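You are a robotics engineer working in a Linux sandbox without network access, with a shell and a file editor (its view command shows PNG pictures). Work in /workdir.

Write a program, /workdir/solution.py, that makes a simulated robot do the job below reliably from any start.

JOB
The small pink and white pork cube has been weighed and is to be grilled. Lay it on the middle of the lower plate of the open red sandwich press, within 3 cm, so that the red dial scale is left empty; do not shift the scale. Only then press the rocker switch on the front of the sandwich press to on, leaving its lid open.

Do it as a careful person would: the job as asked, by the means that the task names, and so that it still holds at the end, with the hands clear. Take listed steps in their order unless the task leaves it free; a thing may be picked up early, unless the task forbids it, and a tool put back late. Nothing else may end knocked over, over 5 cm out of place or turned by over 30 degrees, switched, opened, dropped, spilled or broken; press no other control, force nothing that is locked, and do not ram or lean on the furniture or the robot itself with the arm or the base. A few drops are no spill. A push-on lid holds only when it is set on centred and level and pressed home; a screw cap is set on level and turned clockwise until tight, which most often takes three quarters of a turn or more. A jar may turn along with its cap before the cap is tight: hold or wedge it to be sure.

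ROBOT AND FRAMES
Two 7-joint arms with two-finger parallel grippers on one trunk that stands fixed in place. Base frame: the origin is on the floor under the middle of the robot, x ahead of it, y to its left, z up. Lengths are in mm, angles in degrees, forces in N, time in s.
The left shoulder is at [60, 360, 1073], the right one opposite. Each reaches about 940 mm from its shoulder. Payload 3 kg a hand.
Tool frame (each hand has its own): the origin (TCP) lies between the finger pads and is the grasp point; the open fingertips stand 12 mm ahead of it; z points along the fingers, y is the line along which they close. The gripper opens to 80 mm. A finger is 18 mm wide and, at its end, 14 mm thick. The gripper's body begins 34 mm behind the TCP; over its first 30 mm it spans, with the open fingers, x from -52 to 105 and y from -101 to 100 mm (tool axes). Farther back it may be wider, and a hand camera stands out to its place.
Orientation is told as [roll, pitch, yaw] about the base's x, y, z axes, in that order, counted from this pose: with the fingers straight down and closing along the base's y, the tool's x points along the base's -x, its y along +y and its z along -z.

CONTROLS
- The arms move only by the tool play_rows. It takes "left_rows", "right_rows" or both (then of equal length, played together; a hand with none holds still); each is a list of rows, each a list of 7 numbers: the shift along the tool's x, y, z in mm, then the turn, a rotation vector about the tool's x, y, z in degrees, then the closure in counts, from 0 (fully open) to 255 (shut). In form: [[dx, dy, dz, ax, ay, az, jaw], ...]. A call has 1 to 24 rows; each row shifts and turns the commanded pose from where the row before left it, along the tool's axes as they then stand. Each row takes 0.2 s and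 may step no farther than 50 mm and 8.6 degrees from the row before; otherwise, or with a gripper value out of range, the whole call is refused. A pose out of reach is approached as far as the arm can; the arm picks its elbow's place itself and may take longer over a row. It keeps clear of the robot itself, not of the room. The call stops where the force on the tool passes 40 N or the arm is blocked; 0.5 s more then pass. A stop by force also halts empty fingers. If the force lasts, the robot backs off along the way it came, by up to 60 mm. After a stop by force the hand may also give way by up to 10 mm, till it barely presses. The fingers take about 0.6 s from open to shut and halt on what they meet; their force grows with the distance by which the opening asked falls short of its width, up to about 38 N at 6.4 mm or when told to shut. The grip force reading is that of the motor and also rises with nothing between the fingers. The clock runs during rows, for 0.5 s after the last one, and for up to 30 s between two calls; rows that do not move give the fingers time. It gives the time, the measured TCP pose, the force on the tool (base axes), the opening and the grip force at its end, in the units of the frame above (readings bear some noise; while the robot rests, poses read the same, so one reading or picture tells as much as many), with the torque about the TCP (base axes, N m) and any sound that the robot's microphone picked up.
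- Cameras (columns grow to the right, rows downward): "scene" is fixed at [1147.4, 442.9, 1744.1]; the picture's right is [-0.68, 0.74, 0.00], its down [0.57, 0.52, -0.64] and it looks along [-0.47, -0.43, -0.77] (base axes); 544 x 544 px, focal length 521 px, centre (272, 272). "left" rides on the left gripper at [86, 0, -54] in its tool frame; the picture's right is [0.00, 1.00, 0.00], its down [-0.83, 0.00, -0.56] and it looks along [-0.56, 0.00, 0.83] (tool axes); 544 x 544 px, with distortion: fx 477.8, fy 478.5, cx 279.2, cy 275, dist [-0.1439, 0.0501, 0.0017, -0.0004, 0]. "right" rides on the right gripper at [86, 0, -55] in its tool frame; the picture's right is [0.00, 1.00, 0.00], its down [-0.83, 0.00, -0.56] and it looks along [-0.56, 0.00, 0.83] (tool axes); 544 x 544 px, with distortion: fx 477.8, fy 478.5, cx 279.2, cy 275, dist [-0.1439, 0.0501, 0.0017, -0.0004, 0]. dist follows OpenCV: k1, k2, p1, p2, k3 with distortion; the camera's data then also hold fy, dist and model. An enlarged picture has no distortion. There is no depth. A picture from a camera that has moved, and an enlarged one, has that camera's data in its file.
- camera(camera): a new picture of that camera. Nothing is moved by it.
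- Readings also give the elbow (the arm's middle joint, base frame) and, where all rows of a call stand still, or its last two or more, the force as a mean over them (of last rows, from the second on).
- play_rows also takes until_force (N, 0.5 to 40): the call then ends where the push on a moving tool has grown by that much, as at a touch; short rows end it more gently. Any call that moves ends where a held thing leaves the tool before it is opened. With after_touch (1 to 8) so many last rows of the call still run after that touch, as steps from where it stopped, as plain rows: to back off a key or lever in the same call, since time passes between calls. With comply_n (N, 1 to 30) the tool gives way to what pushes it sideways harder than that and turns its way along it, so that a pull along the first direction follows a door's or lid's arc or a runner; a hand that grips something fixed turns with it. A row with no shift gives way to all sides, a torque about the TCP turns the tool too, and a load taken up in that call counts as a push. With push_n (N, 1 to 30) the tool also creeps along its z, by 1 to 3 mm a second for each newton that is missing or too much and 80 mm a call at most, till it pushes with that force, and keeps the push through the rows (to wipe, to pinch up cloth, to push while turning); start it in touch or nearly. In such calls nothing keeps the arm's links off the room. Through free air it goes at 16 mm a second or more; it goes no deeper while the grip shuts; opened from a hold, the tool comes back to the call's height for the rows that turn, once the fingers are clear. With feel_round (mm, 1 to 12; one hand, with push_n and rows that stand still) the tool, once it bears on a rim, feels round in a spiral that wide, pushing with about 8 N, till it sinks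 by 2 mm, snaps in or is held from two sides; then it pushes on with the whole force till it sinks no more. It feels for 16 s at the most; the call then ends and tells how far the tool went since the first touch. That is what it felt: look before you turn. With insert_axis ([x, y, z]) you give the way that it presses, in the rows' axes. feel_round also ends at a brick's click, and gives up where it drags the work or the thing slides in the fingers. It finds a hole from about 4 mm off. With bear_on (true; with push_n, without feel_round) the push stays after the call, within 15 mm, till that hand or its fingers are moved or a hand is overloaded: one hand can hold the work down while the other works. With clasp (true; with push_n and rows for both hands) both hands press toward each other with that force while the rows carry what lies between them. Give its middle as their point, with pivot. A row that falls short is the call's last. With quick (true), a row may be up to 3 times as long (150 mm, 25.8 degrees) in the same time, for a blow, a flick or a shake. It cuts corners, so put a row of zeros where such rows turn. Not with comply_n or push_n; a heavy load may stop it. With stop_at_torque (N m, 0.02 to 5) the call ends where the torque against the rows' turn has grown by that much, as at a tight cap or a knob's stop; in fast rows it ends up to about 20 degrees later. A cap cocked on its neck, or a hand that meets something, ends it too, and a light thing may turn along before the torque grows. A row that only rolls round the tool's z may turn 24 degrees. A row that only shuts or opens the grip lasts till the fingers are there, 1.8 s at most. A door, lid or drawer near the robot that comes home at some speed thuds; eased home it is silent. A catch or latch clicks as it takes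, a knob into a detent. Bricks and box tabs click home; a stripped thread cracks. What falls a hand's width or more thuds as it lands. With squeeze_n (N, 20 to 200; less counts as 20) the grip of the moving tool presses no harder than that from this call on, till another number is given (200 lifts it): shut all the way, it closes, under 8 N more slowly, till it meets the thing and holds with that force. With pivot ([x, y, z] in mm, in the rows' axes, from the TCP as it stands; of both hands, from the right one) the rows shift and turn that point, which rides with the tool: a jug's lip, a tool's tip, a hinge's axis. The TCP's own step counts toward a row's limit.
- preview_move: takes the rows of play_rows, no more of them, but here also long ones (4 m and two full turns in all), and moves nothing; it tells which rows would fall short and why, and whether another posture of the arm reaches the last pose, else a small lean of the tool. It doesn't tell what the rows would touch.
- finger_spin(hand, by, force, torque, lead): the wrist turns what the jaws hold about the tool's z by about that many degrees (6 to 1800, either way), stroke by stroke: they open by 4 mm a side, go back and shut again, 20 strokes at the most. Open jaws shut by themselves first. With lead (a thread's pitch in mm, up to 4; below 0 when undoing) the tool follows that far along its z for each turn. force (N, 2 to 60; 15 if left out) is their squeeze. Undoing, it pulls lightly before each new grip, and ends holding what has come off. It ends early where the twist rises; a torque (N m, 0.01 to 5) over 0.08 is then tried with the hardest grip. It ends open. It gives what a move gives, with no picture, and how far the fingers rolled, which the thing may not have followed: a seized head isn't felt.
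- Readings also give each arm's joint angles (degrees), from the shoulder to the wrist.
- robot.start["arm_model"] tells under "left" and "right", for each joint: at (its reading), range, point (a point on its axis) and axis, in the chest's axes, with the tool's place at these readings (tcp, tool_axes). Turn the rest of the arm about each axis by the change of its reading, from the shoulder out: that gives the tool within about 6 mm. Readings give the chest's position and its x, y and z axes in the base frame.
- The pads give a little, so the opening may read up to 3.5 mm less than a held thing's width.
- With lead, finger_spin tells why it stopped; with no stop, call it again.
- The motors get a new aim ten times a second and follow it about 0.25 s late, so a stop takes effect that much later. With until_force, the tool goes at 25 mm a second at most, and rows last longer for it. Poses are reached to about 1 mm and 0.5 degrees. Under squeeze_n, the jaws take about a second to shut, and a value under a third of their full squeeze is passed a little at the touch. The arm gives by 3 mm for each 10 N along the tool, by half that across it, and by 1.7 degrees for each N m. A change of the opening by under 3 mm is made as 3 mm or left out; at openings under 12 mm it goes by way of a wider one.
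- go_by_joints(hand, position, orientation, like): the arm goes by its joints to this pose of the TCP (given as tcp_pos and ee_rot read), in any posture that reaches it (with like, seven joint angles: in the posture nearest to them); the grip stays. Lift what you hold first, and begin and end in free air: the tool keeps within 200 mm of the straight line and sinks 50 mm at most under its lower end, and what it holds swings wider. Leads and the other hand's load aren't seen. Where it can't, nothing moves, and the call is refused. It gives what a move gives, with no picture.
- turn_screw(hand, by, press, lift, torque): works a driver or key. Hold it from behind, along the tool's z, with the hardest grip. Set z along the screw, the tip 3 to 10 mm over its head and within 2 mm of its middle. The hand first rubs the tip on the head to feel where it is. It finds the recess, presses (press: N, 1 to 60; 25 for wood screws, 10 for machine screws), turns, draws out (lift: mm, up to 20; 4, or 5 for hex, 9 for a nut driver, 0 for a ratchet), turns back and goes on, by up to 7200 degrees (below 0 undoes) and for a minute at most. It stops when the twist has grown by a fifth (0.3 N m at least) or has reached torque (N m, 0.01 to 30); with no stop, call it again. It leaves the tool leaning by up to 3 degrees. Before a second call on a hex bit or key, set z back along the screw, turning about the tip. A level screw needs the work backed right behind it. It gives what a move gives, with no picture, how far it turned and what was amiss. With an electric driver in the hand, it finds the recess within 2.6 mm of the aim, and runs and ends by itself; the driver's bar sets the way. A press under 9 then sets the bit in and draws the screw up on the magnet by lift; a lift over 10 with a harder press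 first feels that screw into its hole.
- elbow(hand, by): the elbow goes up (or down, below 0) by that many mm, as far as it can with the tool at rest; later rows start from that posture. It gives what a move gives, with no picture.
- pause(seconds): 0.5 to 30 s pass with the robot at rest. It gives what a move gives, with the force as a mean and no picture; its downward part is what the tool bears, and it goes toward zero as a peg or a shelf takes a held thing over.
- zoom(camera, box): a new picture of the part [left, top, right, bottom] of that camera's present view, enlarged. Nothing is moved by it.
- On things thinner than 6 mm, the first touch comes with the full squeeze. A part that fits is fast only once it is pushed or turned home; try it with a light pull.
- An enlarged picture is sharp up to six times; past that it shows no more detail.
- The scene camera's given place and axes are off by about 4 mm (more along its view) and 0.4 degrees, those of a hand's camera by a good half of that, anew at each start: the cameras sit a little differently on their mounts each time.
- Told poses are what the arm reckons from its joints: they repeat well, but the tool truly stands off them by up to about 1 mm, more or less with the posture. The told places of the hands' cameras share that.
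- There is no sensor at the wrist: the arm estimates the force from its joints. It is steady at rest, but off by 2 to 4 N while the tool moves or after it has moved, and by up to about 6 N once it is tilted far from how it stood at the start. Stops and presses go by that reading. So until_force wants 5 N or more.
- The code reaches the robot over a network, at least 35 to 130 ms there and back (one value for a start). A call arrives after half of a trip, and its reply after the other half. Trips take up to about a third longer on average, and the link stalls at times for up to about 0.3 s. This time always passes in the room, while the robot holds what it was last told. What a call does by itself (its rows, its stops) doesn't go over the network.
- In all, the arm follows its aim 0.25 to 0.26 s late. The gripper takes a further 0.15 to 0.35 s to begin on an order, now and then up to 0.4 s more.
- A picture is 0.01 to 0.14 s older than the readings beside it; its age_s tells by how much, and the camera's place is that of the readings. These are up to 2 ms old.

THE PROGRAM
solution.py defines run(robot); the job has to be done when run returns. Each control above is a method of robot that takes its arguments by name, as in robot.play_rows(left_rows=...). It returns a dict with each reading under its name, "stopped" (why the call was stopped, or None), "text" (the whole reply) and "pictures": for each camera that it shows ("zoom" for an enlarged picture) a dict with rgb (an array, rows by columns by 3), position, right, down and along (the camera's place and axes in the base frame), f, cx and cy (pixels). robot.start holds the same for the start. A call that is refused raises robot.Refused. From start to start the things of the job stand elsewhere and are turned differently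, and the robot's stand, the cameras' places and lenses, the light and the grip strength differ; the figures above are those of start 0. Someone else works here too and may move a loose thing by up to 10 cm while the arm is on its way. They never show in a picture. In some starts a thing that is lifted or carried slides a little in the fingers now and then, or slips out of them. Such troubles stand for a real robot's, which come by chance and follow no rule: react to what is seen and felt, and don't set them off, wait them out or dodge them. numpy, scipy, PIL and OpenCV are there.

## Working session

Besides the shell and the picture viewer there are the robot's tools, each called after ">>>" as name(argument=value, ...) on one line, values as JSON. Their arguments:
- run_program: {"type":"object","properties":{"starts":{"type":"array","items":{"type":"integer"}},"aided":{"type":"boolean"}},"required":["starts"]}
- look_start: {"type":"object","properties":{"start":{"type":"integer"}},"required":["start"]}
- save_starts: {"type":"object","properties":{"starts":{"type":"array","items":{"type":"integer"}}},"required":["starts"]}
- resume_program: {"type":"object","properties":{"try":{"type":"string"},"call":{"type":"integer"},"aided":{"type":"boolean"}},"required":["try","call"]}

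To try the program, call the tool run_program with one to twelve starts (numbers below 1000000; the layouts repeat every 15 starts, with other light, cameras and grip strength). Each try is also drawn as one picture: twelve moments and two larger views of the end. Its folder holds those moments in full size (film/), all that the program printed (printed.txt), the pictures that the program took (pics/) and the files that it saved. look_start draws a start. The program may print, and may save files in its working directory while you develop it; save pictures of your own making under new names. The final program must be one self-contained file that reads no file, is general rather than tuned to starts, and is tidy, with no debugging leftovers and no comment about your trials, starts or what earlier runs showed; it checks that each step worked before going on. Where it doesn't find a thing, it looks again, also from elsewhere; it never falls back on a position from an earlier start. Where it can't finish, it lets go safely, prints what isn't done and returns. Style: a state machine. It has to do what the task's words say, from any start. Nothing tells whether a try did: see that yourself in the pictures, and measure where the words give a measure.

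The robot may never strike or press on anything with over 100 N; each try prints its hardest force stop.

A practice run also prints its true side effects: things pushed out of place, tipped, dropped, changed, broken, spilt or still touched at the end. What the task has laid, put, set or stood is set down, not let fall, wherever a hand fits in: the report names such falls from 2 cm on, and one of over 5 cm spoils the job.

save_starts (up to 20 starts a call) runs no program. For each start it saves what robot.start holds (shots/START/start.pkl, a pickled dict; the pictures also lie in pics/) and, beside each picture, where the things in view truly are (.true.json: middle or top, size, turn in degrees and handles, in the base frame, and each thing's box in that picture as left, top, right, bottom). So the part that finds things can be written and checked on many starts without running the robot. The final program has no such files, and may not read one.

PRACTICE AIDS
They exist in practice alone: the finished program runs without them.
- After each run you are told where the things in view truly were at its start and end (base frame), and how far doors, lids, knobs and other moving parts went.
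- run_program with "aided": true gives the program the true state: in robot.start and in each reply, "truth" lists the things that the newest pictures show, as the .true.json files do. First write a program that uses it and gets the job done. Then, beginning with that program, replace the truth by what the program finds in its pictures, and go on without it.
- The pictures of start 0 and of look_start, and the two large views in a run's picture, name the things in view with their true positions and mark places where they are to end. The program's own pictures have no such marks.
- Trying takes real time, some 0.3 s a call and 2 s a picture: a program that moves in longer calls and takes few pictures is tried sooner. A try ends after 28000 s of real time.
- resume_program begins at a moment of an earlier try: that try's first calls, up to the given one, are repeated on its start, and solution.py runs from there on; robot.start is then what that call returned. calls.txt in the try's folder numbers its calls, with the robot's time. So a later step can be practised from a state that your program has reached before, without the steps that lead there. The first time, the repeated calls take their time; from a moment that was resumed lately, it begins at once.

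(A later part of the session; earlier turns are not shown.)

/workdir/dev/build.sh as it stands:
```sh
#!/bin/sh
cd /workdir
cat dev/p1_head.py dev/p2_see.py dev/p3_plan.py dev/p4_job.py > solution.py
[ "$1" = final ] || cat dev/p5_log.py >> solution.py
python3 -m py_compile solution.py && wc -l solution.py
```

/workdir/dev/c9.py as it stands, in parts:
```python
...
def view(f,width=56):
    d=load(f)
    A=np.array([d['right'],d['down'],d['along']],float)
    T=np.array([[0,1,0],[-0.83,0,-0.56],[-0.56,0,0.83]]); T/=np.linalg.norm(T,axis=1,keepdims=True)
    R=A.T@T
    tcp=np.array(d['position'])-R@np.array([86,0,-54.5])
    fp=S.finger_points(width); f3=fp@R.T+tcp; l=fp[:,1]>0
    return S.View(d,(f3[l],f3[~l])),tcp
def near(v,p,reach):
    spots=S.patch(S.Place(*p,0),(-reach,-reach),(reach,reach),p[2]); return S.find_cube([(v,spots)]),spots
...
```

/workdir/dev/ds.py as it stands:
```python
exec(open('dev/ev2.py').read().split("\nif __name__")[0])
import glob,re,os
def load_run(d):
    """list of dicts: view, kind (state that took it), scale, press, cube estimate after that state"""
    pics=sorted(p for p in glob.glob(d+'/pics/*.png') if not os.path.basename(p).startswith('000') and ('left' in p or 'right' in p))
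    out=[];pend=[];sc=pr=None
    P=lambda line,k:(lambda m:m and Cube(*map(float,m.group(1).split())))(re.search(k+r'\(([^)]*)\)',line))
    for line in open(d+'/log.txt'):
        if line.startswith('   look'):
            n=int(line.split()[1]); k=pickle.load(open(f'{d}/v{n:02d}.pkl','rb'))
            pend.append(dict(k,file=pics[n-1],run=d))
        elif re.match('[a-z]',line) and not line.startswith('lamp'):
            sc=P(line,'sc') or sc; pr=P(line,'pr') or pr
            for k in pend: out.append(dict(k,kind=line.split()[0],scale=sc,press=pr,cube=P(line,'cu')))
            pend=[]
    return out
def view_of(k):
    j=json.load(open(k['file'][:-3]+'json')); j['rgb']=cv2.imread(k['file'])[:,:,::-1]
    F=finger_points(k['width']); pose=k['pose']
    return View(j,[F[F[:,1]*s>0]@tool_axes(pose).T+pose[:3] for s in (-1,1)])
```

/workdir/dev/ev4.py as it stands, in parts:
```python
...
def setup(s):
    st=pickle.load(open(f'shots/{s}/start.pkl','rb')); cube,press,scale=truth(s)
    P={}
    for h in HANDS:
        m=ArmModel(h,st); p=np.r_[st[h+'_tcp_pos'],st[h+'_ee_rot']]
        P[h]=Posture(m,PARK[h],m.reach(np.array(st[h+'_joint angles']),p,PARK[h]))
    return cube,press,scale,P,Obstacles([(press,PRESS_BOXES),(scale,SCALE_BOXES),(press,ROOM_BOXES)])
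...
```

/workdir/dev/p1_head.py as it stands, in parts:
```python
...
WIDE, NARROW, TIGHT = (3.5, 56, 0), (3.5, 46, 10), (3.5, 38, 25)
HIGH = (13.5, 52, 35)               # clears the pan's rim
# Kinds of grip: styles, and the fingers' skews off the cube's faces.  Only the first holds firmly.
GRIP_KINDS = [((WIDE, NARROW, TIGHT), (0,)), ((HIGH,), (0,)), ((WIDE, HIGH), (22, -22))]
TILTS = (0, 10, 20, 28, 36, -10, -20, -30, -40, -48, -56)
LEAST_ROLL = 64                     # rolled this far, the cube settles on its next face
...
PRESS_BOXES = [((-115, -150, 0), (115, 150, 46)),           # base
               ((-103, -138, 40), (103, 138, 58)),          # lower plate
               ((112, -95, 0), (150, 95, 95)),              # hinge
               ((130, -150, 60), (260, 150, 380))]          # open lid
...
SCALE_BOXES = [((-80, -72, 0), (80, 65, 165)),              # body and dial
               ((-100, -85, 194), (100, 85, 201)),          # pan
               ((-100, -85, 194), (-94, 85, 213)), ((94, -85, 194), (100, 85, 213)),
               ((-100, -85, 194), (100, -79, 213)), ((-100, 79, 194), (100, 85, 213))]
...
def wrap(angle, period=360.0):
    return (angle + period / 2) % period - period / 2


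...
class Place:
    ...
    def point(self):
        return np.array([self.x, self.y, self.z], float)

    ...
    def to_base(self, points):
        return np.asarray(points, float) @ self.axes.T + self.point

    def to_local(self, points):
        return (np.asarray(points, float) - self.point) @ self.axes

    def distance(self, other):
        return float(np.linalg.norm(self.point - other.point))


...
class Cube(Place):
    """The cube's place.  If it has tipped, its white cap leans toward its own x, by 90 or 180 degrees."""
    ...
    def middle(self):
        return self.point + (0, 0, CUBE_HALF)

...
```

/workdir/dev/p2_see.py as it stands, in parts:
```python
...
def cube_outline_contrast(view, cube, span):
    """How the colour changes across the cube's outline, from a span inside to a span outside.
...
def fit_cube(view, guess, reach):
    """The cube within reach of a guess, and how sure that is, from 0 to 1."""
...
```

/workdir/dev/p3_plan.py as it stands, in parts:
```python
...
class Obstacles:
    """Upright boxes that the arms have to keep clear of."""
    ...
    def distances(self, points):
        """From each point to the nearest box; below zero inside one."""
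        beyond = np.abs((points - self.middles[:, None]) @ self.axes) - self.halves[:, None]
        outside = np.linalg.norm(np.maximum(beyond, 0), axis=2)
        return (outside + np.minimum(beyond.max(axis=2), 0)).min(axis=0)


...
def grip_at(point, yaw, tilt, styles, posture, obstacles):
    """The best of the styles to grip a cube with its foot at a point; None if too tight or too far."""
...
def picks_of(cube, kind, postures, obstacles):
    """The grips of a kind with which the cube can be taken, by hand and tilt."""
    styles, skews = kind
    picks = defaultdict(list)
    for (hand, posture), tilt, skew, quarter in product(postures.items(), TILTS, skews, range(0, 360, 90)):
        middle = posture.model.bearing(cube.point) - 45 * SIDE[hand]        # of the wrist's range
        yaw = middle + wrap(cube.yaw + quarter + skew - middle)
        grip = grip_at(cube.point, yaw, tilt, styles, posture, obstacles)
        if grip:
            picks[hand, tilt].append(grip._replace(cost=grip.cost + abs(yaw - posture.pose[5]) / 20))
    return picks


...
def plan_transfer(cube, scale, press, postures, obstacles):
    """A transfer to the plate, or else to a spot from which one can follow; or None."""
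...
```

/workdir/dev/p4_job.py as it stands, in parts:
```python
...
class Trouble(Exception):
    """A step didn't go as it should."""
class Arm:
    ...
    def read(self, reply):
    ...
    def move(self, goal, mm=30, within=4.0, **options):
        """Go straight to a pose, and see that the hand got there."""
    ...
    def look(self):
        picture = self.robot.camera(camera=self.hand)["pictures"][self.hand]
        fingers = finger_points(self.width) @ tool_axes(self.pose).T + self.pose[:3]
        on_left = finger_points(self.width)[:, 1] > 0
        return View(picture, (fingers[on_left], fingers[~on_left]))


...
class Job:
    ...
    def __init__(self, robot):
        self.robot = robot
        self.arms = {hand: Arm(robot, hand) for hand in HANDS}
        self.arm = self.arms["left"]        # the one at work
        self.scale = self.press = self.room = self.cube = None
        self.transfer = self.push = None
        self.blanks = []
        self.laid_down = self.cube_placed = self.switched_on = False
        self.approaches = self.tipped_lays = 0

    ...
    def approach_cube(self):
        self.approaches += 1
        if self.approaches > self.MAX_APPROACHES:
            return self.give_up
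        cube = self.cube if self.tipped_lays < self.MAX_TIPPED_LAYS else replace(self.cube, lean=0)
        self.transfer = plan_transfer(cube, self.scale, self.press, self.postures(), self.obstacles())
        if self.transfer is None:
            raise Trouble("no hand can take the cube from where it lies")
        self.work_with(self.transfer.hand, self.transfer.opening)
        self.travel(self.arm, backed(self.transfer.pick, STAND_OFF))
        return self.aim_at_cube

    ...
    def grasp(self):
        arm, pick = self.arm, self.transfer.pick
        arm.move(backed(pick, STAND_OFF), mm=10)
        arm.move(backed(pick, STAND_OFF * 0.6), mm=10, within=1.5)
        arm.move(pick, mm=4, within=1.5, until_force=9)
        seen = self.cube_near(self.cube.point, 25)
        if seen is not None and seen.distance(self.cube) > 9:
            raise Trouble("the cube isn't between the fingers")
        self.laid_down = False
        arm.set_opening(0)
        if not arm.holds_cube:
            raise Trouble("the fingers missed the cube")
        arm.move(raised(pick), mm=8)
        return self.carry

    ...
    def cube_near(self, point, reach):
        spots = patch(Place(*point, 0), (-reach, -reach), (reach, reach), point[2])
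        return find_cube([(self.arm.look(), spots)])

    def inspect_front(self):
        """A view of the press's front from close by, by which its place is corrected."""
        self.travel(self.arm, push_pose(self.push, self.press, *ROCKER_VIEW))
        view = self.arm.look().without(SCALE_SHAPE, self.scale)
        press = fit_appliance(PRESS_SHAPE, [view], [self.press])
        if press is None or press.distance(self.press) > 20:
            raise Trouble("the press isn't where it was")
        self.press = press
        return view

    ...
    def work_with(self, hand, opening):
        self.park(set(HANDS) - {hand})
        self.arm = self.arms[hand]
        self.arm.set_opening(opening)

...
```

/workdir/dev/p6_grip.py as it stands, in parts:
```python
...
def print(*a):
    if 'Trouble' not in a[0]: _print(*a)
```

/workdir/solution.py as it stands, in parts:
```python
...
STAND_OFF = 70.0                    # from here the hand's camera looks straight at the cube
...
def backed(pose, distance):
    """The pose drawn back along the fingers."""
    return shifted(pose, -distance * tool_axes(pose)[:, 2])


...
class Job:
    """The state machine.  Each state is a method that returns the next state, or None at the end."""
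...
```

```bash
cd /workdir; head -12 dev/ev2.py; cat > dev/c10.py <<'E'
exec(open('dev/ds.py').read())
rng=np.random.default_rng(0)
rows=[]
for d in sorted(sum((glob.glob('runs/'+a) for a in sys.argv[1:]),[])):
    try: L=load_run(d)
    except Exception as e: continue
    last=None
    for k in L:
        if k['kind']=='aim_at_cube': last=k['cube']
        if k['kind']!='grasp' or last is None: continue
        v=view_of(k)
        c,s=fit_cube(v,last,4)
        n=len(cube_outline_contrast(v,c,2.0))
        # pretend that the cube was expected elsewhere
        fake=[]
        for r in (12,20,35):
            a=rng.uniform(0,2*np.pi); e=Cube(last.x+r*np.cos(a),last.y+r*np.sin(a),last.z,last.yaw)
            c2,s2=fit_cube(v,e,4); fake.append((round(float(s2),2),round(c2.distance(e))))
        rows.append((s,c.distance(last),n,d,os.path.basename(k['file']),last.lean,fake))
pickle.dump(rows,open('dev/c10.pkl','wb'))
rows.sort(key=lambda r:r[0]); print(len(rows))
for r in rows[:25]: print('%.2f %.1f'%r[:2],*r[2:])
print('far'); 
for r in sorted(rows,key=lambda r:-r[1])[:10]: print('%.2f %.1f'%r[:2],*r[2:])
for i,r0 in enumerate((12,20,35)):
    print(r0,[(th,sum(r[6][i][0]>th and r[6][i][1]<8 for r in rows)) for th in (.4,.5,.6,.73)])
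E
time python3 dev/c10.py '00[6-9]*' '01[0-6]*'
```

```text
exec(open('dev/p1_head.py').read()+open('dev/p2_see.py').read()+open('dev/p3_plan.py').read())
import pickle,json,time,sys
def truth(s):
    t={x['name']:x for x in json.load(open(f'shots/{s}/pics/000_scene.true.json'))['things']}
    c=t['pork cube'];p=t['second sandwich press plate']
    return Cube(*c['centre'][:2],PAN_Z,c['yaw']),Place(*p['top'][:2],COUNTER_Z,p['yaw']+90),Place(*c['centre'][:2],COUNTER_Z,c['yaw']+90)
def hv(st,h):
    pose=np.r_[st[h+'_tcp_pos'],st[h+'_ee_rot']]; F=finger_points(st[h+'_grip_width'])
    return View(st['pictures'][h],[F[F[:,1]*s>0]@tool_axes(pose).T+pose[:3] for s in (-1,1)])
def overlay(v,items):
    im=v.rgb[:,:,::-1].astype(np.uint8).copy()
    im[v.free==0]//=2
321
0.00 3.8 56 runs/010_start115 016_left.png 0.0 [(0.0, 20), (0.0, 6), (0.0, 4)]
0.47 1.5 72 runs/015_start135 015_right.png 0.0 [(0.48, 11), (0.47, 19), (0.43, 35)]
0.54 4.9 72 runs/014_start123 049_left.png 0.0 [(0.54, 8), (0.24, 7), (0.14, 9)]
0.56 2.1 72 runs/010_start121 060_left.png 0.0 [(0.56, 10), (0.56, 20), (0.39, 10)]
0.56 1.9 72 runs/015_start128 014_right.png 0.0 [(0.56, 11), (0.52, 19), (0.22, 5)]
0.56 2.1 72 runs/013_start121 128_left.png 90.0 [(0.56, 13), (0.27, 9), (0.19, 5)]
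0.57 4.0 67 runs/013_start121 018_left.png 0.0 [(0.57, 9), (0.48, 18), (0.28, 3)]
0.60 1.4 72 runs/013_start121 162_left.png 180.0 [(0.59, 8), (0.45, 24), (0.04, 5)]
0.61 15.2 72 runs/016_start4 027_left.png 0.0 [(0.33, 9), (0.61, 28), (0.28, 6)]
0.61 0.8 72 runs/015_start135 040_left.png 0.0 [(0.61, 12), (0.44, 18), (0.1, 4)]
0.62 2.4 72 runs/013_start121 178_left.png 180.0 [(0.63, 11), (0.6, 2), (0.52, 4)]
0.64 1.6 72 runs/013_start121 460_left.png 0.0 [(0.63, 13), (0.45, 6), (0.63, 37)]
0.64 1.9 72 runs/012_start121 013_left.png 0.0 [(0.64, 8), (0.64, 21), (0.18, 7)]
0.68 4.9 72 runs/013_start121 248_left.png 90.0 [(0.67, 10), (0.28, 9), (0.47, 20)]
0.68 0.6 72 runs/011_start0 117_left.png 90.0 [(0.68, 11), (0.32, 9), (0.28, 7)]
0.70 1.4 72 runs/013_start121 424_left.png 0.0 [(0.7, 11), (0.46, 7), (0.15, 12)]
0.70 1.9 72 runs/009_start105 043_left.png 0.0 [(0.7, 13), (0.7, 22), (0.22, 2)]
0.71 1.4 72 runs/013_start121 512_left.png 0.0 [(0.71, 13), (0.71, 21), (0.71, 35)]
0.71 4.5 72 runs/011_start2 091_left.png 90.0 [(0.68, 15), (0.67, 19), (0.2, 7)]
0.71 2.7 72 runs/013_start121 329_left.png 0.0 [(0.71, 15), (0.71, 18), (0.21, 4)]
0.72 1.4 72 runs/013_start121 476_left.png 0.0 [(0.72, 12), (0.72, 21), (0.08, 5)]
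0.72 9.7 72 runs/011_start0 140_left.png 90.0 [(0.68, 15), (0.72, 30), (0.17, 10)]
0.72 1.8 72 runs/013_start121 370_left.png 0.0 [(0.74, 13), (0.73, 21), (0.15, 8)]
0.73 2.6 72 runs/013_start121 409_left.png 0.0 [(0.73, 13), (0.73, 18), (0.15, 9)]
0.74 2.4 72 runs/013_start4 637_left.png 0.0 [(0.74, 13), (0.76, 20), (0.09, 4)]
far
0.61 15.2 72 runs/016_start4 027_left.png 0.0 [(0.33, 9), (0.61, 28), (0.28, 6)]
0.72 9.7 72 runs/011_start0 140_left.png 90.0 [(0.68, 15), (0.72, 30), (0.17, 10)]
0.77 8.1 72 runs/009_start106 013_left.png 0.0 [(0.77, 19), (0.43, 4), (0.46, 4)]
0.92 6.8 72 runs/016_start7 013_right.png 0.0 [(0.92, 19), (0.92, 24), (0.03, 4)]
0.95 6.7 72 runs/015_start128 042_left.png 0.0 [(0.69, 10), (0.95, 22), (0.28, 6)]
0.77 6.7 72 runs/010_start120 042_left.png 0.0 [(0.73, 9), (0.77, 26), (0.41, 8)]
0.82 6.4 72 runs/010_start123 036_left.png 0.0 [(0.8, 3), (0.82, 17), (0.34, 5)]
0.93 5.1 72 runs/014_start120 040_left.png 0.0 [(0.67, 3), (0.91, 18), (0.43, 10)]
0.95 5.1 72 runs/016_start7 035_right.png 0.0 [(0.95, 7), (0.95, 16), (0.35, 4)]
0.68 4.9 72 runs/013_start121 248_left.png 90.0 [(0.67, 10), (0.28, 9), (0.47, 20)]
12 [(0.4, 8), (0.5, 7), (0.6, 3), (0.73, 2)]
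20 [(0.4, 23), (0.5, 18), (0.6, 0), (0.73, 0)]
35 [(0.4, 6), (0.5, 1), (0.6, 0), (0.73, 0)]
real	5m15.569s
user	5m13.009s
sys	0m1.600s
```

```bash
cd /workdir; mkdir -p dev/v3 && cp dev/p[1-4]_*.py dev/v3/ && cp solution.py dev/v3/solution_final_v3.py; python3 - <<'E'
def sub(f,a,b):
    s=open(f).read(); assert s.count(a)==1,(f,a); open(f,'w').write(s.replace(a,b))
f='dev/p4_job.py'
sub(f,"""        seen = self.cube_near(self.cube.point, 25)
        if seen is not None and seen.distance(self.cube) > 9:
            raise Trouble("the cube isn't between the fingers")
""","""        if not self.aimed_twice and not self.cube_between_fingers():
            print("The cube isn't seen between the fingers; aiming again.")
            self.aimed_twice = True
            arm.move(backed(pick, STAND_OFF), mm=10)
            return self.aim_at_cube
""")
sub(f,"""        self.laid_down = self.cube_placed = self.switched_on = False
""","""        self.aimed_twice = self.laid_down = self.cube_placed = self.switched_on = False
""")
sub(f,"""        self.work_with(self.transfer.hand, self.transfer.opening)
""","""        self.aimed_twice = False
        self.work_with(self.transfer.hand, self.transfer.opening)
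""")
sub(f,"""    def inspect_front(self):
""","""    def cube_between_fingers(self):
        seen, sureness = fit_cube(self.arm.look(), self.cube, 4)
        return sureness > 0.6 and seen.distance(self.cube) < 9

    def inspect_front(self):
""")
E
sh dev/build.sh final; diff dev/v3/solution_final_v3.py solution.py
```

```text
1093 solution.py
858c858
<         self.laid_down = self.cube_placed = self.switched_on = False
---
>         self.aimed_twice = self.laid_down = self.cube_placed = self.switched_on = False
893a894
>         self.aimed_twice = False
917,919c918,922
<         seen = self.cube_near(self.cube.point, 25)
<         if seen is not None and seen.distance(self.cube) > 9:
<             raise Trouble("the cube isn't between the fingers")
---
>         if not self.aimed_twice and not self.cube_between_fingers():
>             print("The cube isn't seen between the fingers; aiming again.")
>             self.aimed_twice = True
>             arm.move(backed(pick, STAND_OFF), mm=10)
>             return self.aim_at_cube
1036a1040,1043
> 
>     def cube_between_fingers(self):
>         seen, sureness = fit_cube(self.arm.look(), self.cube, 4)
>         return sureness > 0.6 and seen.distance(self.cube) < 9
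```

>>> run_program(starts=[141,142,152,153,135])

```text
start 141: the program ran to its end; ended at 93 s after 45 calls; force stops 0; side effects: none; picture: runs/019_start141/film.png
truly, at the start (base frame, mm): pork cube middle [777.0, -84.0, 1093.0], turned 64.0 degrees; second sandwich press plate top [839.0, 190.0, 938.0], turned -90.0 degrees; sandwich press switch middle [719.0, 80.0, 908.0], turned to -7.0 degrees (shut -7.0, open 7.0); dial scale middle [778.0, -82.0, 962.0], turned 154.0 degrees; scale pan middle [777.0, -84.0, 1080.0], slid to 0.2 (shut -3.0, open 24.0); calculator middle [660.0, -370.0, 890.0], turned -80.0 degrees
truly, at the end (base frame, mm): pork cube middle [837.0, 191.0, 950.0], turned 78.0 degrees; second sandwich press plate top [839.0, 190.0, 938.0], turned -90.0 degrees; sandwich press switch middle [719.0, 80.0, 907.0], turned to 7.0 degrees (shut -7.0, open 7.0); dial scale middle [778.0, -82.0, 962.0], turned 154.0 degrees
truly, parts that move: sandwich press switch turns from -7 (shut) to 7 (open) degrees: -7 at the start, -7 to 7 on the way, 7 at the end; scale pan slides from -3 (shut) to 24 (open) mm: 0.2 at the start, 0 to 0.2 on the way, 0 at the end; sandwich press plate turns from 0 (shut) to 100 (open) degrees: 100 at the start, 100 to 100 on the way, 100 at the end; radio volume knob turns from 0 (shut) to 270 (open) degrees: 0 at the start, 0 to 0 on the way, 0 at the end; radio tuning knob turns from 0 (shut) to 270 (open) degrees: 0 at the start, 0 to 0 on the way, 0 at the end; game drawer slides from 0 (shut) to 370 (open) mm: 0 at the start, 0 to 0 on the way, 0 at the end; battery drawer slides from 0 (shut) to 370 (open) mm: 0 at the start, 0 to 0 on the way, 0 at the end; right cake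 case door slides from 0 (shut) to 240 (open) mm: 0 at the start, 0 to 0 on the way, 0 at the end
Done: the cube lies on the middle of the plate and the press is on.

start 142: the program ran to its end; ended at 132 s after 59 calls; force stops 0; side effects: none; picture: runs/019_start142/film.png
truly, at the start (base frame, mm): pork cube middle [824.0, -159.0, 1093.0], turned -96.0 degrees; second sandwich press plate top [839.0, 140.0, 938.0], turned -90.0 degrees; sandwich press switch middle [719.0, 30.0, 908.0], turned to -7.0 degrees (shut -7.0, open 7.0); dial scale middle [824.0, -161.0, 962.0], turned -6.0 degrees; scale pan middle [824.0, -159.0, 1080.0], slid to 0.2 (shut -3.0, open 24.0); right cake case door middle [788.0, 520.0, 1060.0], slid to 0.0 (shut 0.0, open 240.0); steamed cake middle [905.0, 450.0, 1070.0], turned -90.0 degrees; sandwich press middle [856.0, 140.0, 914.0], turned -90.0 degrees
truly, at the end (base frame, mm): pork cube middle [840.0, 142.0, 950.0], turned -106.0 degrees; second sandwich press plate top [839.0, 140.0, 938.0], turned -90.0 degrees; sandwich press switch middle [719.0, 30.0, 907.0], turned to 7.0 degrees (shut -7.0, open 7.0); dial scale middle [824.0, -161.0, 962.0], turned -6.0 degrees
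truly, parts that move: sandwich press switch turns from -7 (shut) to 7 (open) degrees: -7 at the start, -7 to 7 on the way, 7 at the end; scale pan slides from -3 (shut) to 24 (open) mm: 0.2 at the start, 0 to 0.2 on the way, 0 at the end; right cake case door slides from 0 (shut) to 240 (open) mm: 0 at the start, 0 to 0 on the way, 0 at the end; radio volume knob turns from 0 (shut) to 270 (open) degrees: 0 at the start, 0 to 0 on the way, 0 at the end; radio tuning knob turns from 0 (shut) to 270 (open) degrees: 0 at the start, 0 to 0 on the way, 0 at the end; sandwich press plate turns from 0 (shut) to 100 (open) degrees: 100 at the start, 100 to 100 on the way, 100 at the end; battery drawer slides from 0 (shut) to 370 (open) mm: 0 at the start, 0 to 0 on the way, 0 at the end; game drawer slides from 0 (shut) to 370 (open) mm: 0 at the start, 0 to 0 on the way, 0 at the end
Done: the cube lies on the middle of the plate and the press is on.

start 152: the program ran to its end; ended at 89 s after 44 calls; force stops 0; side effects: none; picture: runs/019_start152/film.png
truly, at the start (base frame, mm): pork cube middle [701.0, -183.0, 1093.0], turned -170.0 degrees; second sandwich press plate top [839.0, 190.0, 938.0], turned -90.0 degrees; sandwich press switch middle [719.0, 80.0, 908.0], turned to -7.0 degrees (shut -7.0, open 7.0); dial scale middle [699.0, -183.0, 962.0], turned -80.0 degrees; scale pan middle [701.0, -183.0, 1080.0], slid to 0.2 (shut -3.0, open 24.0); sandwich press middle [856.0, 190.0, 914.0], turned -90.0 degrees
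truly, at the end (base frame, mm): pork cube middle [839.0, 194.0, 950.0], turned -172.0 degrees; second sandwich press plate top [839.0, 190.0, 938.0], turned -90.0 degrees; sandwich press switch middle [719.0, 80.0, 907.0], turned to 7.0 degrees (shut -7.0, open 7.0); dial scale middle [699.0, -183.0, 962.0], turned -80.0 degrees; scale pan middle [701.0, -183.0, 1081.0], slid to 0.0 (shut -3.0, open 24.0)
truly, parts that move: sandwich press switch turns from -7 (shut) to 7 (open) degrees: -7 at the start, -7 to 7 on the way, 7 at the end; scale pan slides from -3 (shut) to 24 (open) mm: 0.2 at the start, 0 to 0.2 on the way, 0 at the end; radio volume knob turns from 0 (shut) to 270 (open) degrees: 0 at the start, 0 to 0 on the way, 0 at the end; radio tuning knob turns from 0 (shut) to 270 (open) degrees: 0 at the start, 0 to 0 on the way, 0 at the end; battery drawer slides from 0 (shut) to 370 (open) mm: 0 at the start, 0 to 0 on the way, 0 at the end; sandwich press plate turns from 0 (shut) to 100 (open) degrees: 100 at the start, 100 to 100 on the way, 100 at the end; game drawer slides from 0 (shut) to 370 (open) mm: 0 at the start, 0 to 0 on the way, 0 at the end; right cake case door slides from 0 (shut) to 240 (open) mm: 0 at the start, 0 to 0 on the way, 0 at the end
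Done: the cube lies on the middle of the plate and the press is on.

start 153: the program ran to its end; ended at 148 s after 61 calls; force stops 0; side effects: none; picture: runs/019_start153/film.png
truly, at the start (base frame, mm): pork cube middle [746.0, -190.0, 1093.0], turned -178.0 degrees; second sandwich press plate top [889.0, 140.0, 938.0], turned -90.0 degrees; sandwich press switch middle [769.0, 30.0, 908.0], turned to -7.0 degrees (shut -7.0, open 7.0); dial scale middle [743.0, -190.0, 962.0], turned -88.0 degrees; scale pan middle [746.0, -190.0, 1080.0], slid to 0.2 (shut -3.0, open 24.0); right cake case door middle [838.0, 520.0, 1060.0], slid to 0.0 (shut 0.0, open 240.0); steamed cake middle [955.0, 450.0, 1070.0], turned -90.0 degrees
truly, at the end (base frame, mm): pork cube middle [890.0, 141.0, 950.0], turned 165.0 degrees; second sandwich press plate top [889.0, 140.0, 938.0], turned -90.0 degrees; sandwich press switch middle [769.0, 30.0, 907.0], turned to 7.0 degrees (shut -7.0, open 7.0); dial scale middle [743.0, -190.0, 962.0], turned -88.0 degrees; scale pan middle [746.0, -190.0, 1081.0], slid to 0.0 (shut -3.0, open 24.0)
truly, parts that move: sandwich press switch turns from -7 (shut) to 7 (open) degrees: -7 at the start, -7 to 7 on the way, 7 at the end; scale pan slides from -3 (shut) to 24 (open) mm: 0.2 at the start, 0 to 0.2 on the way, 0 at the end; right cake case door slides from 0 (shut) to 240 (open) mm: 0 at the start, 0 to 0 on the way, 0 at the end; radio volume knob turns from 0 (shut) to 270 (open) degrees: 0 at the start, 0 to 0 on the way, 0 at the end; radio tuning knob turns from 0 (shut) to 270 (open) degrees: 0 at the start, 0 to 0 on the way, 0 at the end; battery drawer slides from 0 (shut) to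 370 (open) mm: 0 at the start, 0 to 0 on the way, 0 at the end; game drawer slides from 0 (shut) to 370 (open) mm: 0 at the start, 0 to 0 on the way, 0 at the end; sandwich press plate turns from 0 (shut) to 100 (open) degrees: 100 at the start, 100 to 100 on the way, 100 at the end
Done: the cube lies on the middle of the plate and the press is on.

start 135: the program ran to its end; ended at 130 s after 59 calls; force stops 0; side effects: none; picture: runs/019_start135/film.png
truly, at the start (base frame, mm): pork cube middle [844.0, -229.0, 1093.0], turned -36.0 degrees; second sandwich press plate top [889.0, 140.0, 938.0], turned -90.0 degrees; sandwich press switch middle [769.0, 30.0, 908.0], turned to -7.0 degrees (shut -7.0, open 7.0); dial scale middle [846.0, -230.0, 962.0], turned 54.0 degrees; right cake case door middle [838.0, 520.0, 1060.0], slid to 0.0 (shut 0.0, open 240.0); scale pan middle [844.0, -229.0, 1080.0], slid to 0.2 (shut -3.0, open 24.0); steamed cake middle [955.0, 450.0, 1070.0], turned -90.0 degrees; steamed cake middle [955.0, 510.0, 1070.0], turned -90.0 degrees
truly, at the end (base frame, mm): pork cube middle [886.0, 138.0, 950.0], turned -15.0 degrees; second sandwich press plate top [889.0, 140.0, 938.0], turned -90.0 degrees; sandwich press switch middle [769.0, 30.0, 907.0], turned to 7.0 degrees (shut -7.0, open 7.0); dial scale middle [846.0, -230.0, 962.0], turned 54.0 degrees
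truly, parts that move: sandwich press switch turns from -7 (shut) to 7 (open) degrees: -7 at the start, -7 to 7 on the way, 7 at the end; right cake case door slides from 0 (shut) to 240 (open) mm: 0 at the start, 0 to 0 on the way, 0 at the end; scale pan slides from -3 (shut) to 24 (open) mm: 0.2 at the start, 0 to 0.2 on the way, 0 at the end; radio volume knob turns from 0 (shut) to 270 (open) degrees: 0 at the start, 0 to 0 on the way, 0 at the end; radio tuning knob turns from 0 (shut) to 270 (open) degrees: 0 at the start, 0 to 0 on the way, 0 at the end; sandwich press plate turns from 0 (shut) to 100 (open) degrees: 100 at the start, 100 to 100 on the way, 100 at the end; battery drawer slides from 0 (shut) to 370 (open) mm: 0 at the start, 0 to 0 on the way, 0 at the end; game drawer slides from 0 (shut) to 370 (open) mm: 0 at the start, 0 to 0 on the way, 0 at the end
Done: the cube lies on the middle of the plate and the press is on.
```

```bash
cd /workdir; ls runs/018_start153/pics | grep png | tr '\n' ' '; echo; cat > dev/c11.py <<'E'
exec(open('dev/c9.py').read().split("if __name__")[0])
for run,a,b,z in (('017_start141','010_left','015_left',1081),('017_start142','009_right','014_right',1081),('018_start152','035_left','039_left',880),('018_start152','051_left','055_left',880),('018_start152','067_left','070_left',880),('018_start152','010_left','015_left',1081)):
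    v,t=view(f'runs/{run}/pics/{a}'); w,tcp=view(f'runs/{run}/pics/{b}')
    c,_=near(v,np.r_[tcp[:2],z],60); k,s=S.fit_cube(w,c,4)
    print(run,b,'sure %.2f dist %.1f'%(s,k.distance(c)),'between fingers:',s>0.6 and k.distance(c)<9)
E
python3 dev/c11.py
cp solution.py dev/final_v4.py
cat >> solution.py <<'E'


Job.cube_between_fingers = lambda self: False
E
```

```text
000_left.png 000_right.png 000_scene.png 003_left.png 004_right.png 010_right.png 014_right.png 027_right.png 033_left.png 034_right.png 038_left.png 042_left.png 046_left.png 049_left.png 053_left.png 054_right.png 060_left.png 064_left.png 074_left.png 079_left.png 080_right.png 084_left.png 098_left.png 100_left.png 101_right.png 
017_start141 015_left sure 0.00 dist 4.7 between fingers: False
017_start142 014_right sure 0.15 dist 17.0 between fingers: False
018_start152 039_left sure 0.89 dist 0.2 between fingers: True
018_start152 055_left sure 0.92 dist 0.2 between fingers: True
018_start152 070_left sure 0.95 dist 0.4 between fingers: True
018_start152 015_left sure 0.98 dist 0.6 between fingers: True
```

>>> run_program(starts=[0,7,3], aided=true)

```text
start 0: the program ran to its end; ended at 144 s after 67 calls; force stops 0; side effects: none; picture: runs/020_start0/film.png
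truly, at the start (base frame, mm): pork cube middle [844.0, -229.0, 1093.0], turned -36.0 degrees; second sandwich press plate top [889.0, 140.0, 938.0], turned -90.0 degrees; sandwich press switch middle [769.0, 30.0, 908.0], turned to -7.0 degrees (shut -7.0, open 7.0); dial scale middle [846.0, -231.0, 962.0], turned 54.0 degrees; scale pan middle [844.0, -229.0, 1080.0], slid to 0.2 (shut -3.0, open 24.0); calculator middle [710.0, -420.0, 890.0], turned -80.0 degrees; right cake case door middle [838.0, 520.0, 1060.0], slid to 0.0 (shut 0.0, open 240.0)
truly, at the end (base frame, mm): pork cube middle [885.0, 144.0, 950.0], turned 5.0 degrees; second sandwich press plate top [889.0, 140.0, 938.0], turned -90.0 degrees; sandwich press switch middle [769.0, 30.0, 907.0], turned to 7.0 degrees (shut -7.0, open 7.0); dial scale middle [846.0, -231.0, 962.0], turned 54.0 degrees
truly, parts that move: sandwich press switch turns from -7 (shut) to 7 (open) degrees: -7 at the start, -7 to 7 on the way, 7 at the end; scale pan slides from -3 (shut) to 24 (open) mm: 0.2 at the start, 0 to 0.3 on the way, 0 at the end; right cake case door slides from 0 (shut) to 240 (open) mm: 0 at the start, 0 to 0 on the way, 0 at the end; radio volume knob turns from 0 (shut) to 270 (open) degrees: 0 at the start, 0 to 0 on the way, 0 at the end; radio tuning knob turns from 0 (shut) to 270 (open) degrees: 0 at the start, 0 to 0 on the way, 0 at the end; sandwich press plate turns from 0 (shut) to 100 (open) degrees: 100 at the start, 100 to 100 on the way, 100 at the end; battery drawer slides from 0 (shut) to 370 (open) mm: 0 at the start, 0 to 0 on the way, 0 at the end; game drawer slides from 0 (shut) to 370 (open) mm: 0 at the start, 0 to 0 on the way, 0 at the end
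The cube isn't seen between the fingers; aiming again.
The cube isn't seen between the fingers; aiming again.
Done: the cube lies on the middle of the plate and the press is on.

start 7: the program ran to its end; ended at 146 s after 72 calls; force stops 0; side effects: none; picture: runs/020_start7/film.png
truly, at the start (base frame, mm): pork cube middle [824.0, -159.0, 1093.0], turned -96.0 degrees; second sandwich press plate top [839.0, 140.0, 938.0], turned -90.0 degrees; sandwich press switch middle [719.0, 30.0, 908.0], turned to -7.0 degrees (shut -7.0, open 7.0); dial scale middle [824.0, -162.0, 962.0], turned -6.0 degrees; right cake case door middle [788.0, 520.0, 1060.0], slid to 0.0 (shut 0.0, open 240.0); scale pan middle [824.0, -159.0, 1080.0], slid to 0.2 (shut -3.0, open 24.0); steamed cake middle [905.0, 450.0, 1070.0], turned -90.0 degrees
truly, at the end (base frame, mm): pork cube middle [839.0, 140.0, 950.0], turned -106.0 degrees; second sandwich press plate top [839.0, 140.0, 938.0], turned -90.0 degrees; sandwich press switch middle [719.0, 30.0, 907.0], turned to 7.0 degrees (shut -7.0, open 7.0); dial scale middle [824.0, -162.0, 962.0], turned -6.0 degrees
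truly, parts that move: sandwich press switch turns from -7 (shut) to 7 (open) degrees: -7 at the start, -7 to 7 on the way, 7 at the end; right cake case door slides from 0 (shut) to 240 (open) mm: 0 at the start, 0 to 0 on the way, 0 at the end; scale pan slides from -3 (shut) to 24 (open) mm: 0.2 at the start, 0 to 0.4 on the way, 0 at the end; radio volume knob turns from 0 (shut) to 270 (open) degrees: 0 at the start, 0 to 0 on the way, 0 at the end; radio tuning knob turns from 0 (shut) to 270 (open) degrees: 0 at the start, 0 to 0 on the way, 0 at the end; sandwich press plate turns from 0 (shut) to 100 (open) degrees: 100 at the start, 100 to 100 on the way, 100 at the end; battery drawer slides from 0 (shut) to 370 (open) mm: 0 at the start, 0 to 0 on the way, 0 at the end; game drawer slides from 0 (shut) to 370 (open) mm: 0 at the start, 0 to 0 on the way, 0 at the end
The cube isn't seen between the fingers; aiming again.
The cube isn't seen between the fingers; aiming again.
Done: the cube lies on the middle of the plate and the press is on.

start 3: the program ran to its end; ended at 90 s after 36 calls; force stops 0; side effects: pork cube tipped; picture: runs/020_start3/film.png
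truly, at the start (base frame, mm): pork cube middle [746.0, -190.0, 1093.0], turned -178.0 degrees; second sandwich press plate top [889.0, 140.0, 938.0], turned -90.0 degrees; sandwich press switch middle [769.0, 30.0, 908.0], turned to -7.0 degrees (shut -7.0, open 7.0); dial scale middle [743.0, -190.0, 962.0], turned -88.0 degrees; scale pan middle [746.0, -190.0, 1080.0], slid to 0.2 (shut -3.0, open 24.0); right cake case door middle [838.0, 520.0, 1060.0], slid to 0.0 (shut 0.0, open 240.0)
truly, at the end (base frame, mm): pork cube middle [758.0, 84.0, 894.0], turned -153.0 degrees; second sandwich press plate top [889.0, 140.0, 938.0], turned -90.0 degrees; sandwich press switch middle [769.0, 30.0, 908.0], turned to -7.0 degrees (shut -7.0, open 7.0); dial scale middle [743.0, -190.0, 962.0], turned -88.0 degrees; scale pan middle [746.0, -190.0, 1081.0], slid to 0.0 (shut -3.0, open 24.0)
truly, parts that move: sandwich press switch turns from -7 (shut) to 7 (open) degrees: -7 at the start, -7 to -7 on the way, -7 at the end; scale pan slides from -3 (shut) to 24 (open) mm: 0.2 at the start, 0 to 0.2 on the way, 0 at the end; right cake case door slides from 0 (shut) to 240 (open) mm: 0 at the start, 0 to 0 on the way, 0 at the end; radio volume knob turns from 0 (shut) to 270 (open) degrees: 0 at the start, 0 to 0 on the way, 0 at the end; radio tuning knob turns from 0 (shut) to 270 (open) degrees: 0 at the start, 0 to 0 on the way, 0 at the end; battery drawer slides from 0 (shut) to 370 (open) mm: 0 at the start, 0 to 0 on the way, 0 at the end; game drawer slides from 0 (shut) to 370 (open) mm: 0 at the start, 0 to 0 on the way, 0 at the end; sandwich press plate turns from 0 (shut) to 100 (open) degrees: 100 at the start, 100 to 100 on the way, 100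 at the end
The cube isn't seen between the fingers; aiming again.
Trouble in 'carry': the right arm was stopped: stopped in row 14 (right hand): the held thing left the tool; the commanded pose is now the measured one.
Trouble in 'approach_cube': no hand can take the cube from where it lies.
Trouble in 'approach_cube': no hand can take the cube from where it lies.
Trouble in 'approach_cube': no hand can take the cube from where it lies.
Trouble in 'approach_cube': no hand can take the cube from where it lies.
Not done: the cube isn't seen on the middle of the plate.
Not done: the press isn't switched on.
```

```bash
cd /workdir; sh dev/build.sh final; cmp solution.py dev/final_v4.py; cat runs/020_start3/calls.txt | tr '\n' ';'; echo; cat dev/ev9.py; cat dev/ev6.py
```

```text
1093 solution.py
1 2.0 s play_rows;2 4.6 s play_rows;3 4.8 s camera;4 4.9 s camera;5 13.9 s play_rows;6 19.4 s play_rows;7 21.4 s play_rows;8 21.6 s camera;9 33.4 s play_rows;10 38.8 s play_rows;11 41.5 s play_rows;12 41.7 s camera;13 43.2 s play_rows;14 44.4 s play_rows;15 47.3 s play_rows;16 49.5 s play_rows;17 49.6 s camera;18 51.4 s play_rows;19 54.2 s play_rows;20 56.2 s play_rows;21 58.1 s play_rows;22 61.9 s play_rows;23 62.9 s play_rows;24 64.6 s play_rows;25 68.9 s play_rows;26 69.0 s camera;27 69.2 s camera;28 75.0 s play_rows;29 75.1 s camera;30 75.3 s camera;31 82.7 s play_rows;32 82.8 s camera;33 83.0 s camera;34 89.7 s play_rows;35 89.9 s camera;36 90.0 s camera;
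exec(open('dev/ev4.py').read().split("\nif __name__")[0])
np.set_printoptions(suppress=True,precision=0,linewidth=200)
rng=np.random.default_rng(int(sys.argv[1]))
def after(c,T):
    R=tool_axes(T.place)@tool_axes(T.pick).T; cap=R@c.cap; mid=T.place[:3]+R@(c.middle-T.pick[:3])
    z=min((COUNTER_Z,PLATE_Z,PAN_Z),key=lambda z:abs(z+15-mid[2]))
    k=round(cap[2]); yaw=np.degrees(np.arctan2(cap[1],cap[0])) if k==0 else c.yaw+T.place[5]-T.pick[5]
    return Cube(mid[0],mid[1],z,yaw,{1:0,0:90,-1:180}[k])
for s in range(int(sys.argv[2]),15,2):
    cube,press,scale,P,obs=setup(s)
    for where in ('counter','plate'):
        p=press.to_base([rng.uniform(-230,-150),rng.uniform(-250,0),0]) if where=='counter' else press.to_base([rng.uniform(-85,60),rng.uniform(-120,60),58])
        c=Cube(*p,rng.uniform(0,360),rng.choice([90,90,90,180])); out=f'{s} {where} {press.to_local(p)[:2]} y{c.yaw:.0f} l{c.lean}: '; t0=time.time()
        for n in range(6):
            T=plan_transfer(c,scale,press,P,obs)
            if T is None: out+='NONE'; break
            c=after(c,T); out+=f'{T.hand[0]} t{-T.pick[4]:.0f}>{-T.place[4]:.0f} y{T.pick[5]:.0f}>{T.place[5]:.0f} (l{c.lean}) | '
            if c.lean==0 and np.linalg.norm(press.to_local(c.point)[:2])<18: break
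        print(out,f'{time.time()-t0:.0f}s',flush=True)
exec(open('dev/ev4.py').read().split("\nif __name__")[0])
np.set_printoptions(suppress=True,precision=0,linewidth=200)
rng=np.random.default_rng(int(sys.argv[1]))
def short(T,press,cube): return T and f"{T.hand[0]}{T.opening} h{T.pick[2]-cube.z:.0f} t{-T.pick[4]:.0f} s{wrap(T.pick[5]-cube.yaw,90):.0f} {press.to_local(T.place[:3])[:2]}"
for s in range(int(sys.argv[2]),15,2):
    cube,press,scale,P,obs=setup(s); out=[]
    for k in range(5):
        off=np.zeros(2) if k==0 else np.clip(rng.normal(size=2)*60,(-78,-63),(78,63))
        c=Cube(*scale.to_base([*off,201]),cube.yaw+(0 if k<3 else rng.uniform(-20,20)))
        t0=time.time(); T=plan_transfer(c,scale,press,P,obs)
        out.append(f"{off} {time.time()-t0:.0f}s {short(T,press,c)}".replace('.',''))
    print(s,' | '.join(out),flush=True)
```

View /workdir/runs/020_start3/film.png

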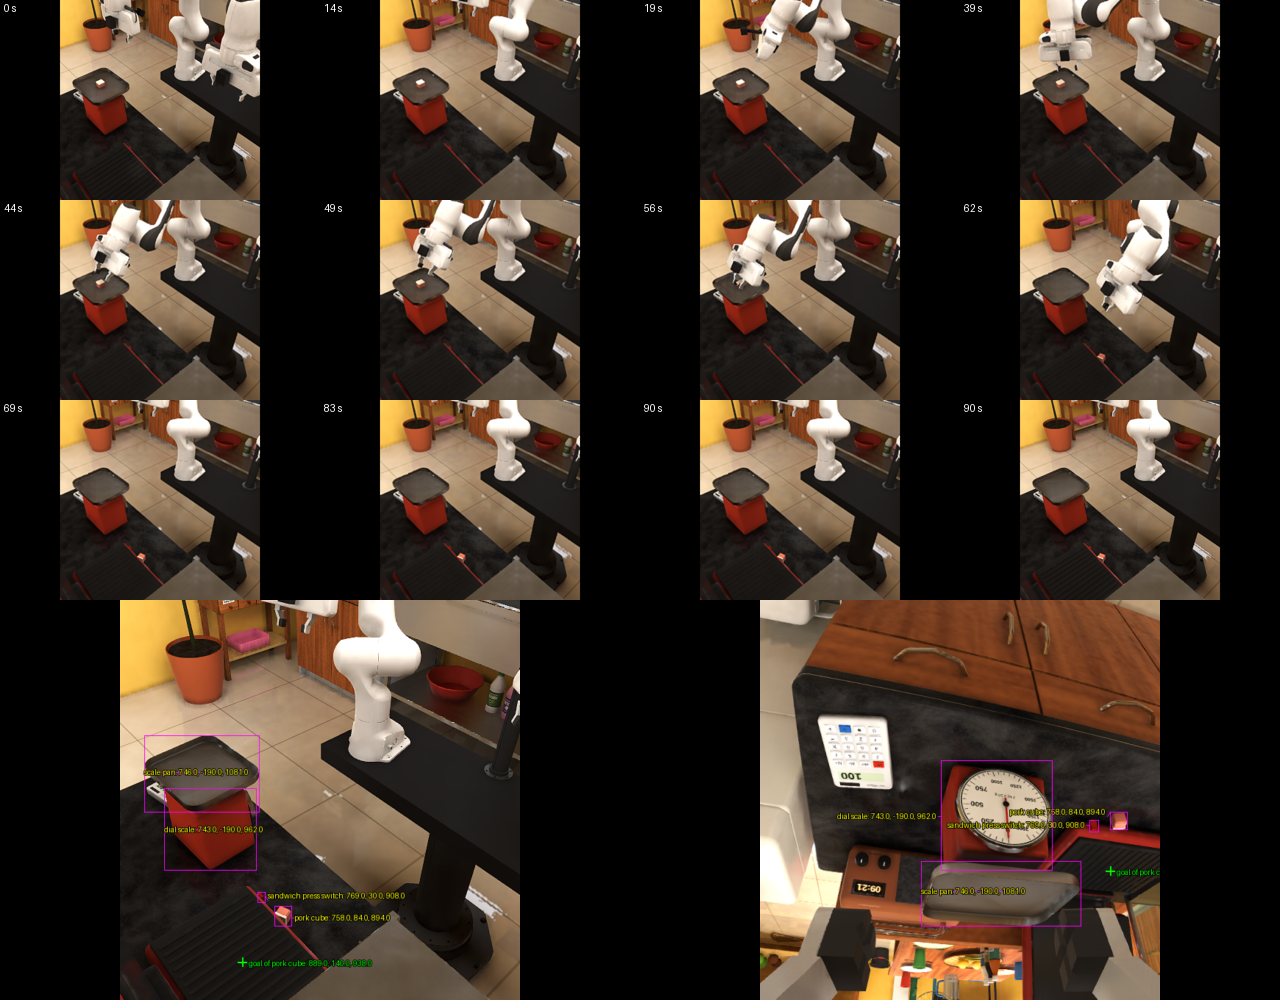

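```bash
cd /workdir; cat dev/ev4.py | head -30; python3 - <<'E'
def sub(f,a,b):
    s=open(f).read(); assert s.count(a)==1,(f,a); open(f,'w').write(s.replace(a,b))
sub('dev/p1_head.py',
"""# Kinds of grip: styles, and the fingers' skews off the cube's faces.  Only the first holds firmly.
GRIP_KINDS = [((WIDE, NARROW, TIGHT), (0,)), ((HIGH,), (0,)), ((WIDE, HIGH), (22, -22))]
""",
"""# A kind of grip is its styles, the fingers' skews off the cube's faces, and their shift off its middle.
GRIP_KINDS = [((WIDE, NARROW, TIGHT), (0,), 0),                 # only this one holds firmly
              ((HIGH,), (0,), 0),
              ((WIDE, HIGH), (22, -22), 0),
              ((WIDE, NARROW), range(-40, 41, 10), 8)]          # for a cube that lies against something
""")
sub('dev/p3_plan.py',
"""    styles, skews = kind
""","""    styles, skews, shift = kind
""")
sub('dev/p3_plan.py',
"""        grip = grip_at(cube.point, yaw, tilt, styles, posture, obstacles)
        if grip:
""","""        point = replace(cube, yaw=yaw).to_base((-np.sign(tilt) * shift, 0, 0))      # the way the hand leans
        grip = grip_at(point, yaw, tilt, styles, posture, obstacles)
        if grip:
""")
E
cat > dev/ev10.py <<'E'
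exec(open('dev/ev4.py').read().split("\nif __name__")[0])
np.set_printoptions(suppress=True,precision=0,linewidth=200)
rng=np.random.default_rng(int(sys.argv[1]))
ALL=list(GRIP_KINDS)
def ext(yaw): a=np.radians(yaw); return 13*(abs(np.cos(a))+abs(np.sin(a)))
for s in range(int(sys.argv[2]),15,2):
    cube,press,scale,P,obs=setup(s)
    solid=Obstacles([(scale,SCALE_BOXES[:1]),(press,PRESS_BOXES[:1])]); solid.halves=solid.halves-Obstacles.DOUBT
    for where in ('front','front','side','scale','scale'):
        for _ in range(100):
            y=rng.uniform(0,360); g=ext(y)+rng.uniform(0,6)
            if where=='front':
                v=rng.uniform(-150,40); p=press.to_base([-115-g-9*(-131<v<-89),v,0]); yaw=press.yaw+y
            elif where=='side': p=press.to_base([rng.uniform(-115,-20),-150-g,0]); yaw=press.yaw+y
            else:
                k=rng.integers(4); t=rng.uniform(-1,1)
                p=scale.to_base([[80+g,t*65,0],[-80-g,t*65,0],[t*80,65+g,0],[t*80,-72-g,0]][k]); yaw=scale.yaw+y
                d=(p-scale.point)[:2]; 
                if d@np.array([-0.6,0.8])/np.linalg.norm(d)<0.4: continue
            if solid.distances(p[None]+(0,0,12))[0]>12.9 and press.to_local(p)[0]>-285: break
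        c=Cube(*p,yaw,rng.choice([0,90,90,180])); t0=time.time()
        T=plan_transfer(c,scale,press,P,obs)
        sh=T and np.linalg.norm(T.pick[:2]-c.point[:2])
        print(s,where,press.to_local(p)[:2],scale.to_local(p)[:2],f'y{wrap(y,90):.0f} l{c.lean}',T and f"{T.hand[0]}{T.opening} t{-T.pick[4]:.0f} s{wrap(T.pick[5]-c.yaw,90):.0f} shift{sh:.0f} -> {press.to_local(T.spot)}",f'{time.time()-t0:.0f}s',flush=True)
E
(python3 dev/ev10.py 1 0 > dev/o0.txt 2>&1 & python3 dev/ev10.py 2 1 > dev/o1.txt 2>&1; wait); cat dev/o0.txt dev/o1.txt | sort -k2,2 -s
```

```text
exec(open('dev/ev2.py').read().split("\nif __name__")[0])
PARK={'right':make_pose((390,-330,1260),15,18),'left':make_pose((390,290,1260),-33,18)}
def setup(s):
    st=pickle.load(open(f'shots/{s}/start.pkl','rb')); cube,press,scale=truth(s)
    P={}
    for h in HANDS:
        m=ArmModel(h,st); p=np.r_[st[h+'_tcp_pos'],st[h+'_ee_rot']]
        P[h]=Posture(m,PARK[h],m.reach(np.array(st[h+'_joint angles']),p,PARK[h]))
    return cube,press,scale,P,Obstacles([(press,PRESS_BOXES),(scale,SCALE_BOXES),(press,ROOM_BOXES)])
if __name__=='__main__':
  np.set_printoptions(suppress=True,precision=0,linewidth=200)
  for s in range(15):
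    cube,press,scale,P,obs=setup(s)
    t0=time.time(); T=plan_transfer(cube,press,P,obs)
    print(s,round(time.time()-t0,1),T and (T.hand,T.opening,T.pick,T.place,press.to_local(T.place[:3])))
    out=[]
    for p in push_options():
        pose=push_pose(p,press,0); m=P[p.hand].model; j=m.reach(P[p.hand].joints,P[p.hand].pose,pose)
        o2=Obstacles([(scale,SCALE_BOXES)])
        out.append(None if j is None else (int(m.hand_clearance(pose,p.opening,obs)),int(min(m.hand_clearance(pose,p.opening,o2),m.arm_clearance(j,obs))),int(strain(m,j))))
    print('    ',str(out).replace(' ',''))
Still running in the background as job /tmp/bash_jobs.1000/03d99aaaf661 (pid 6272).
```

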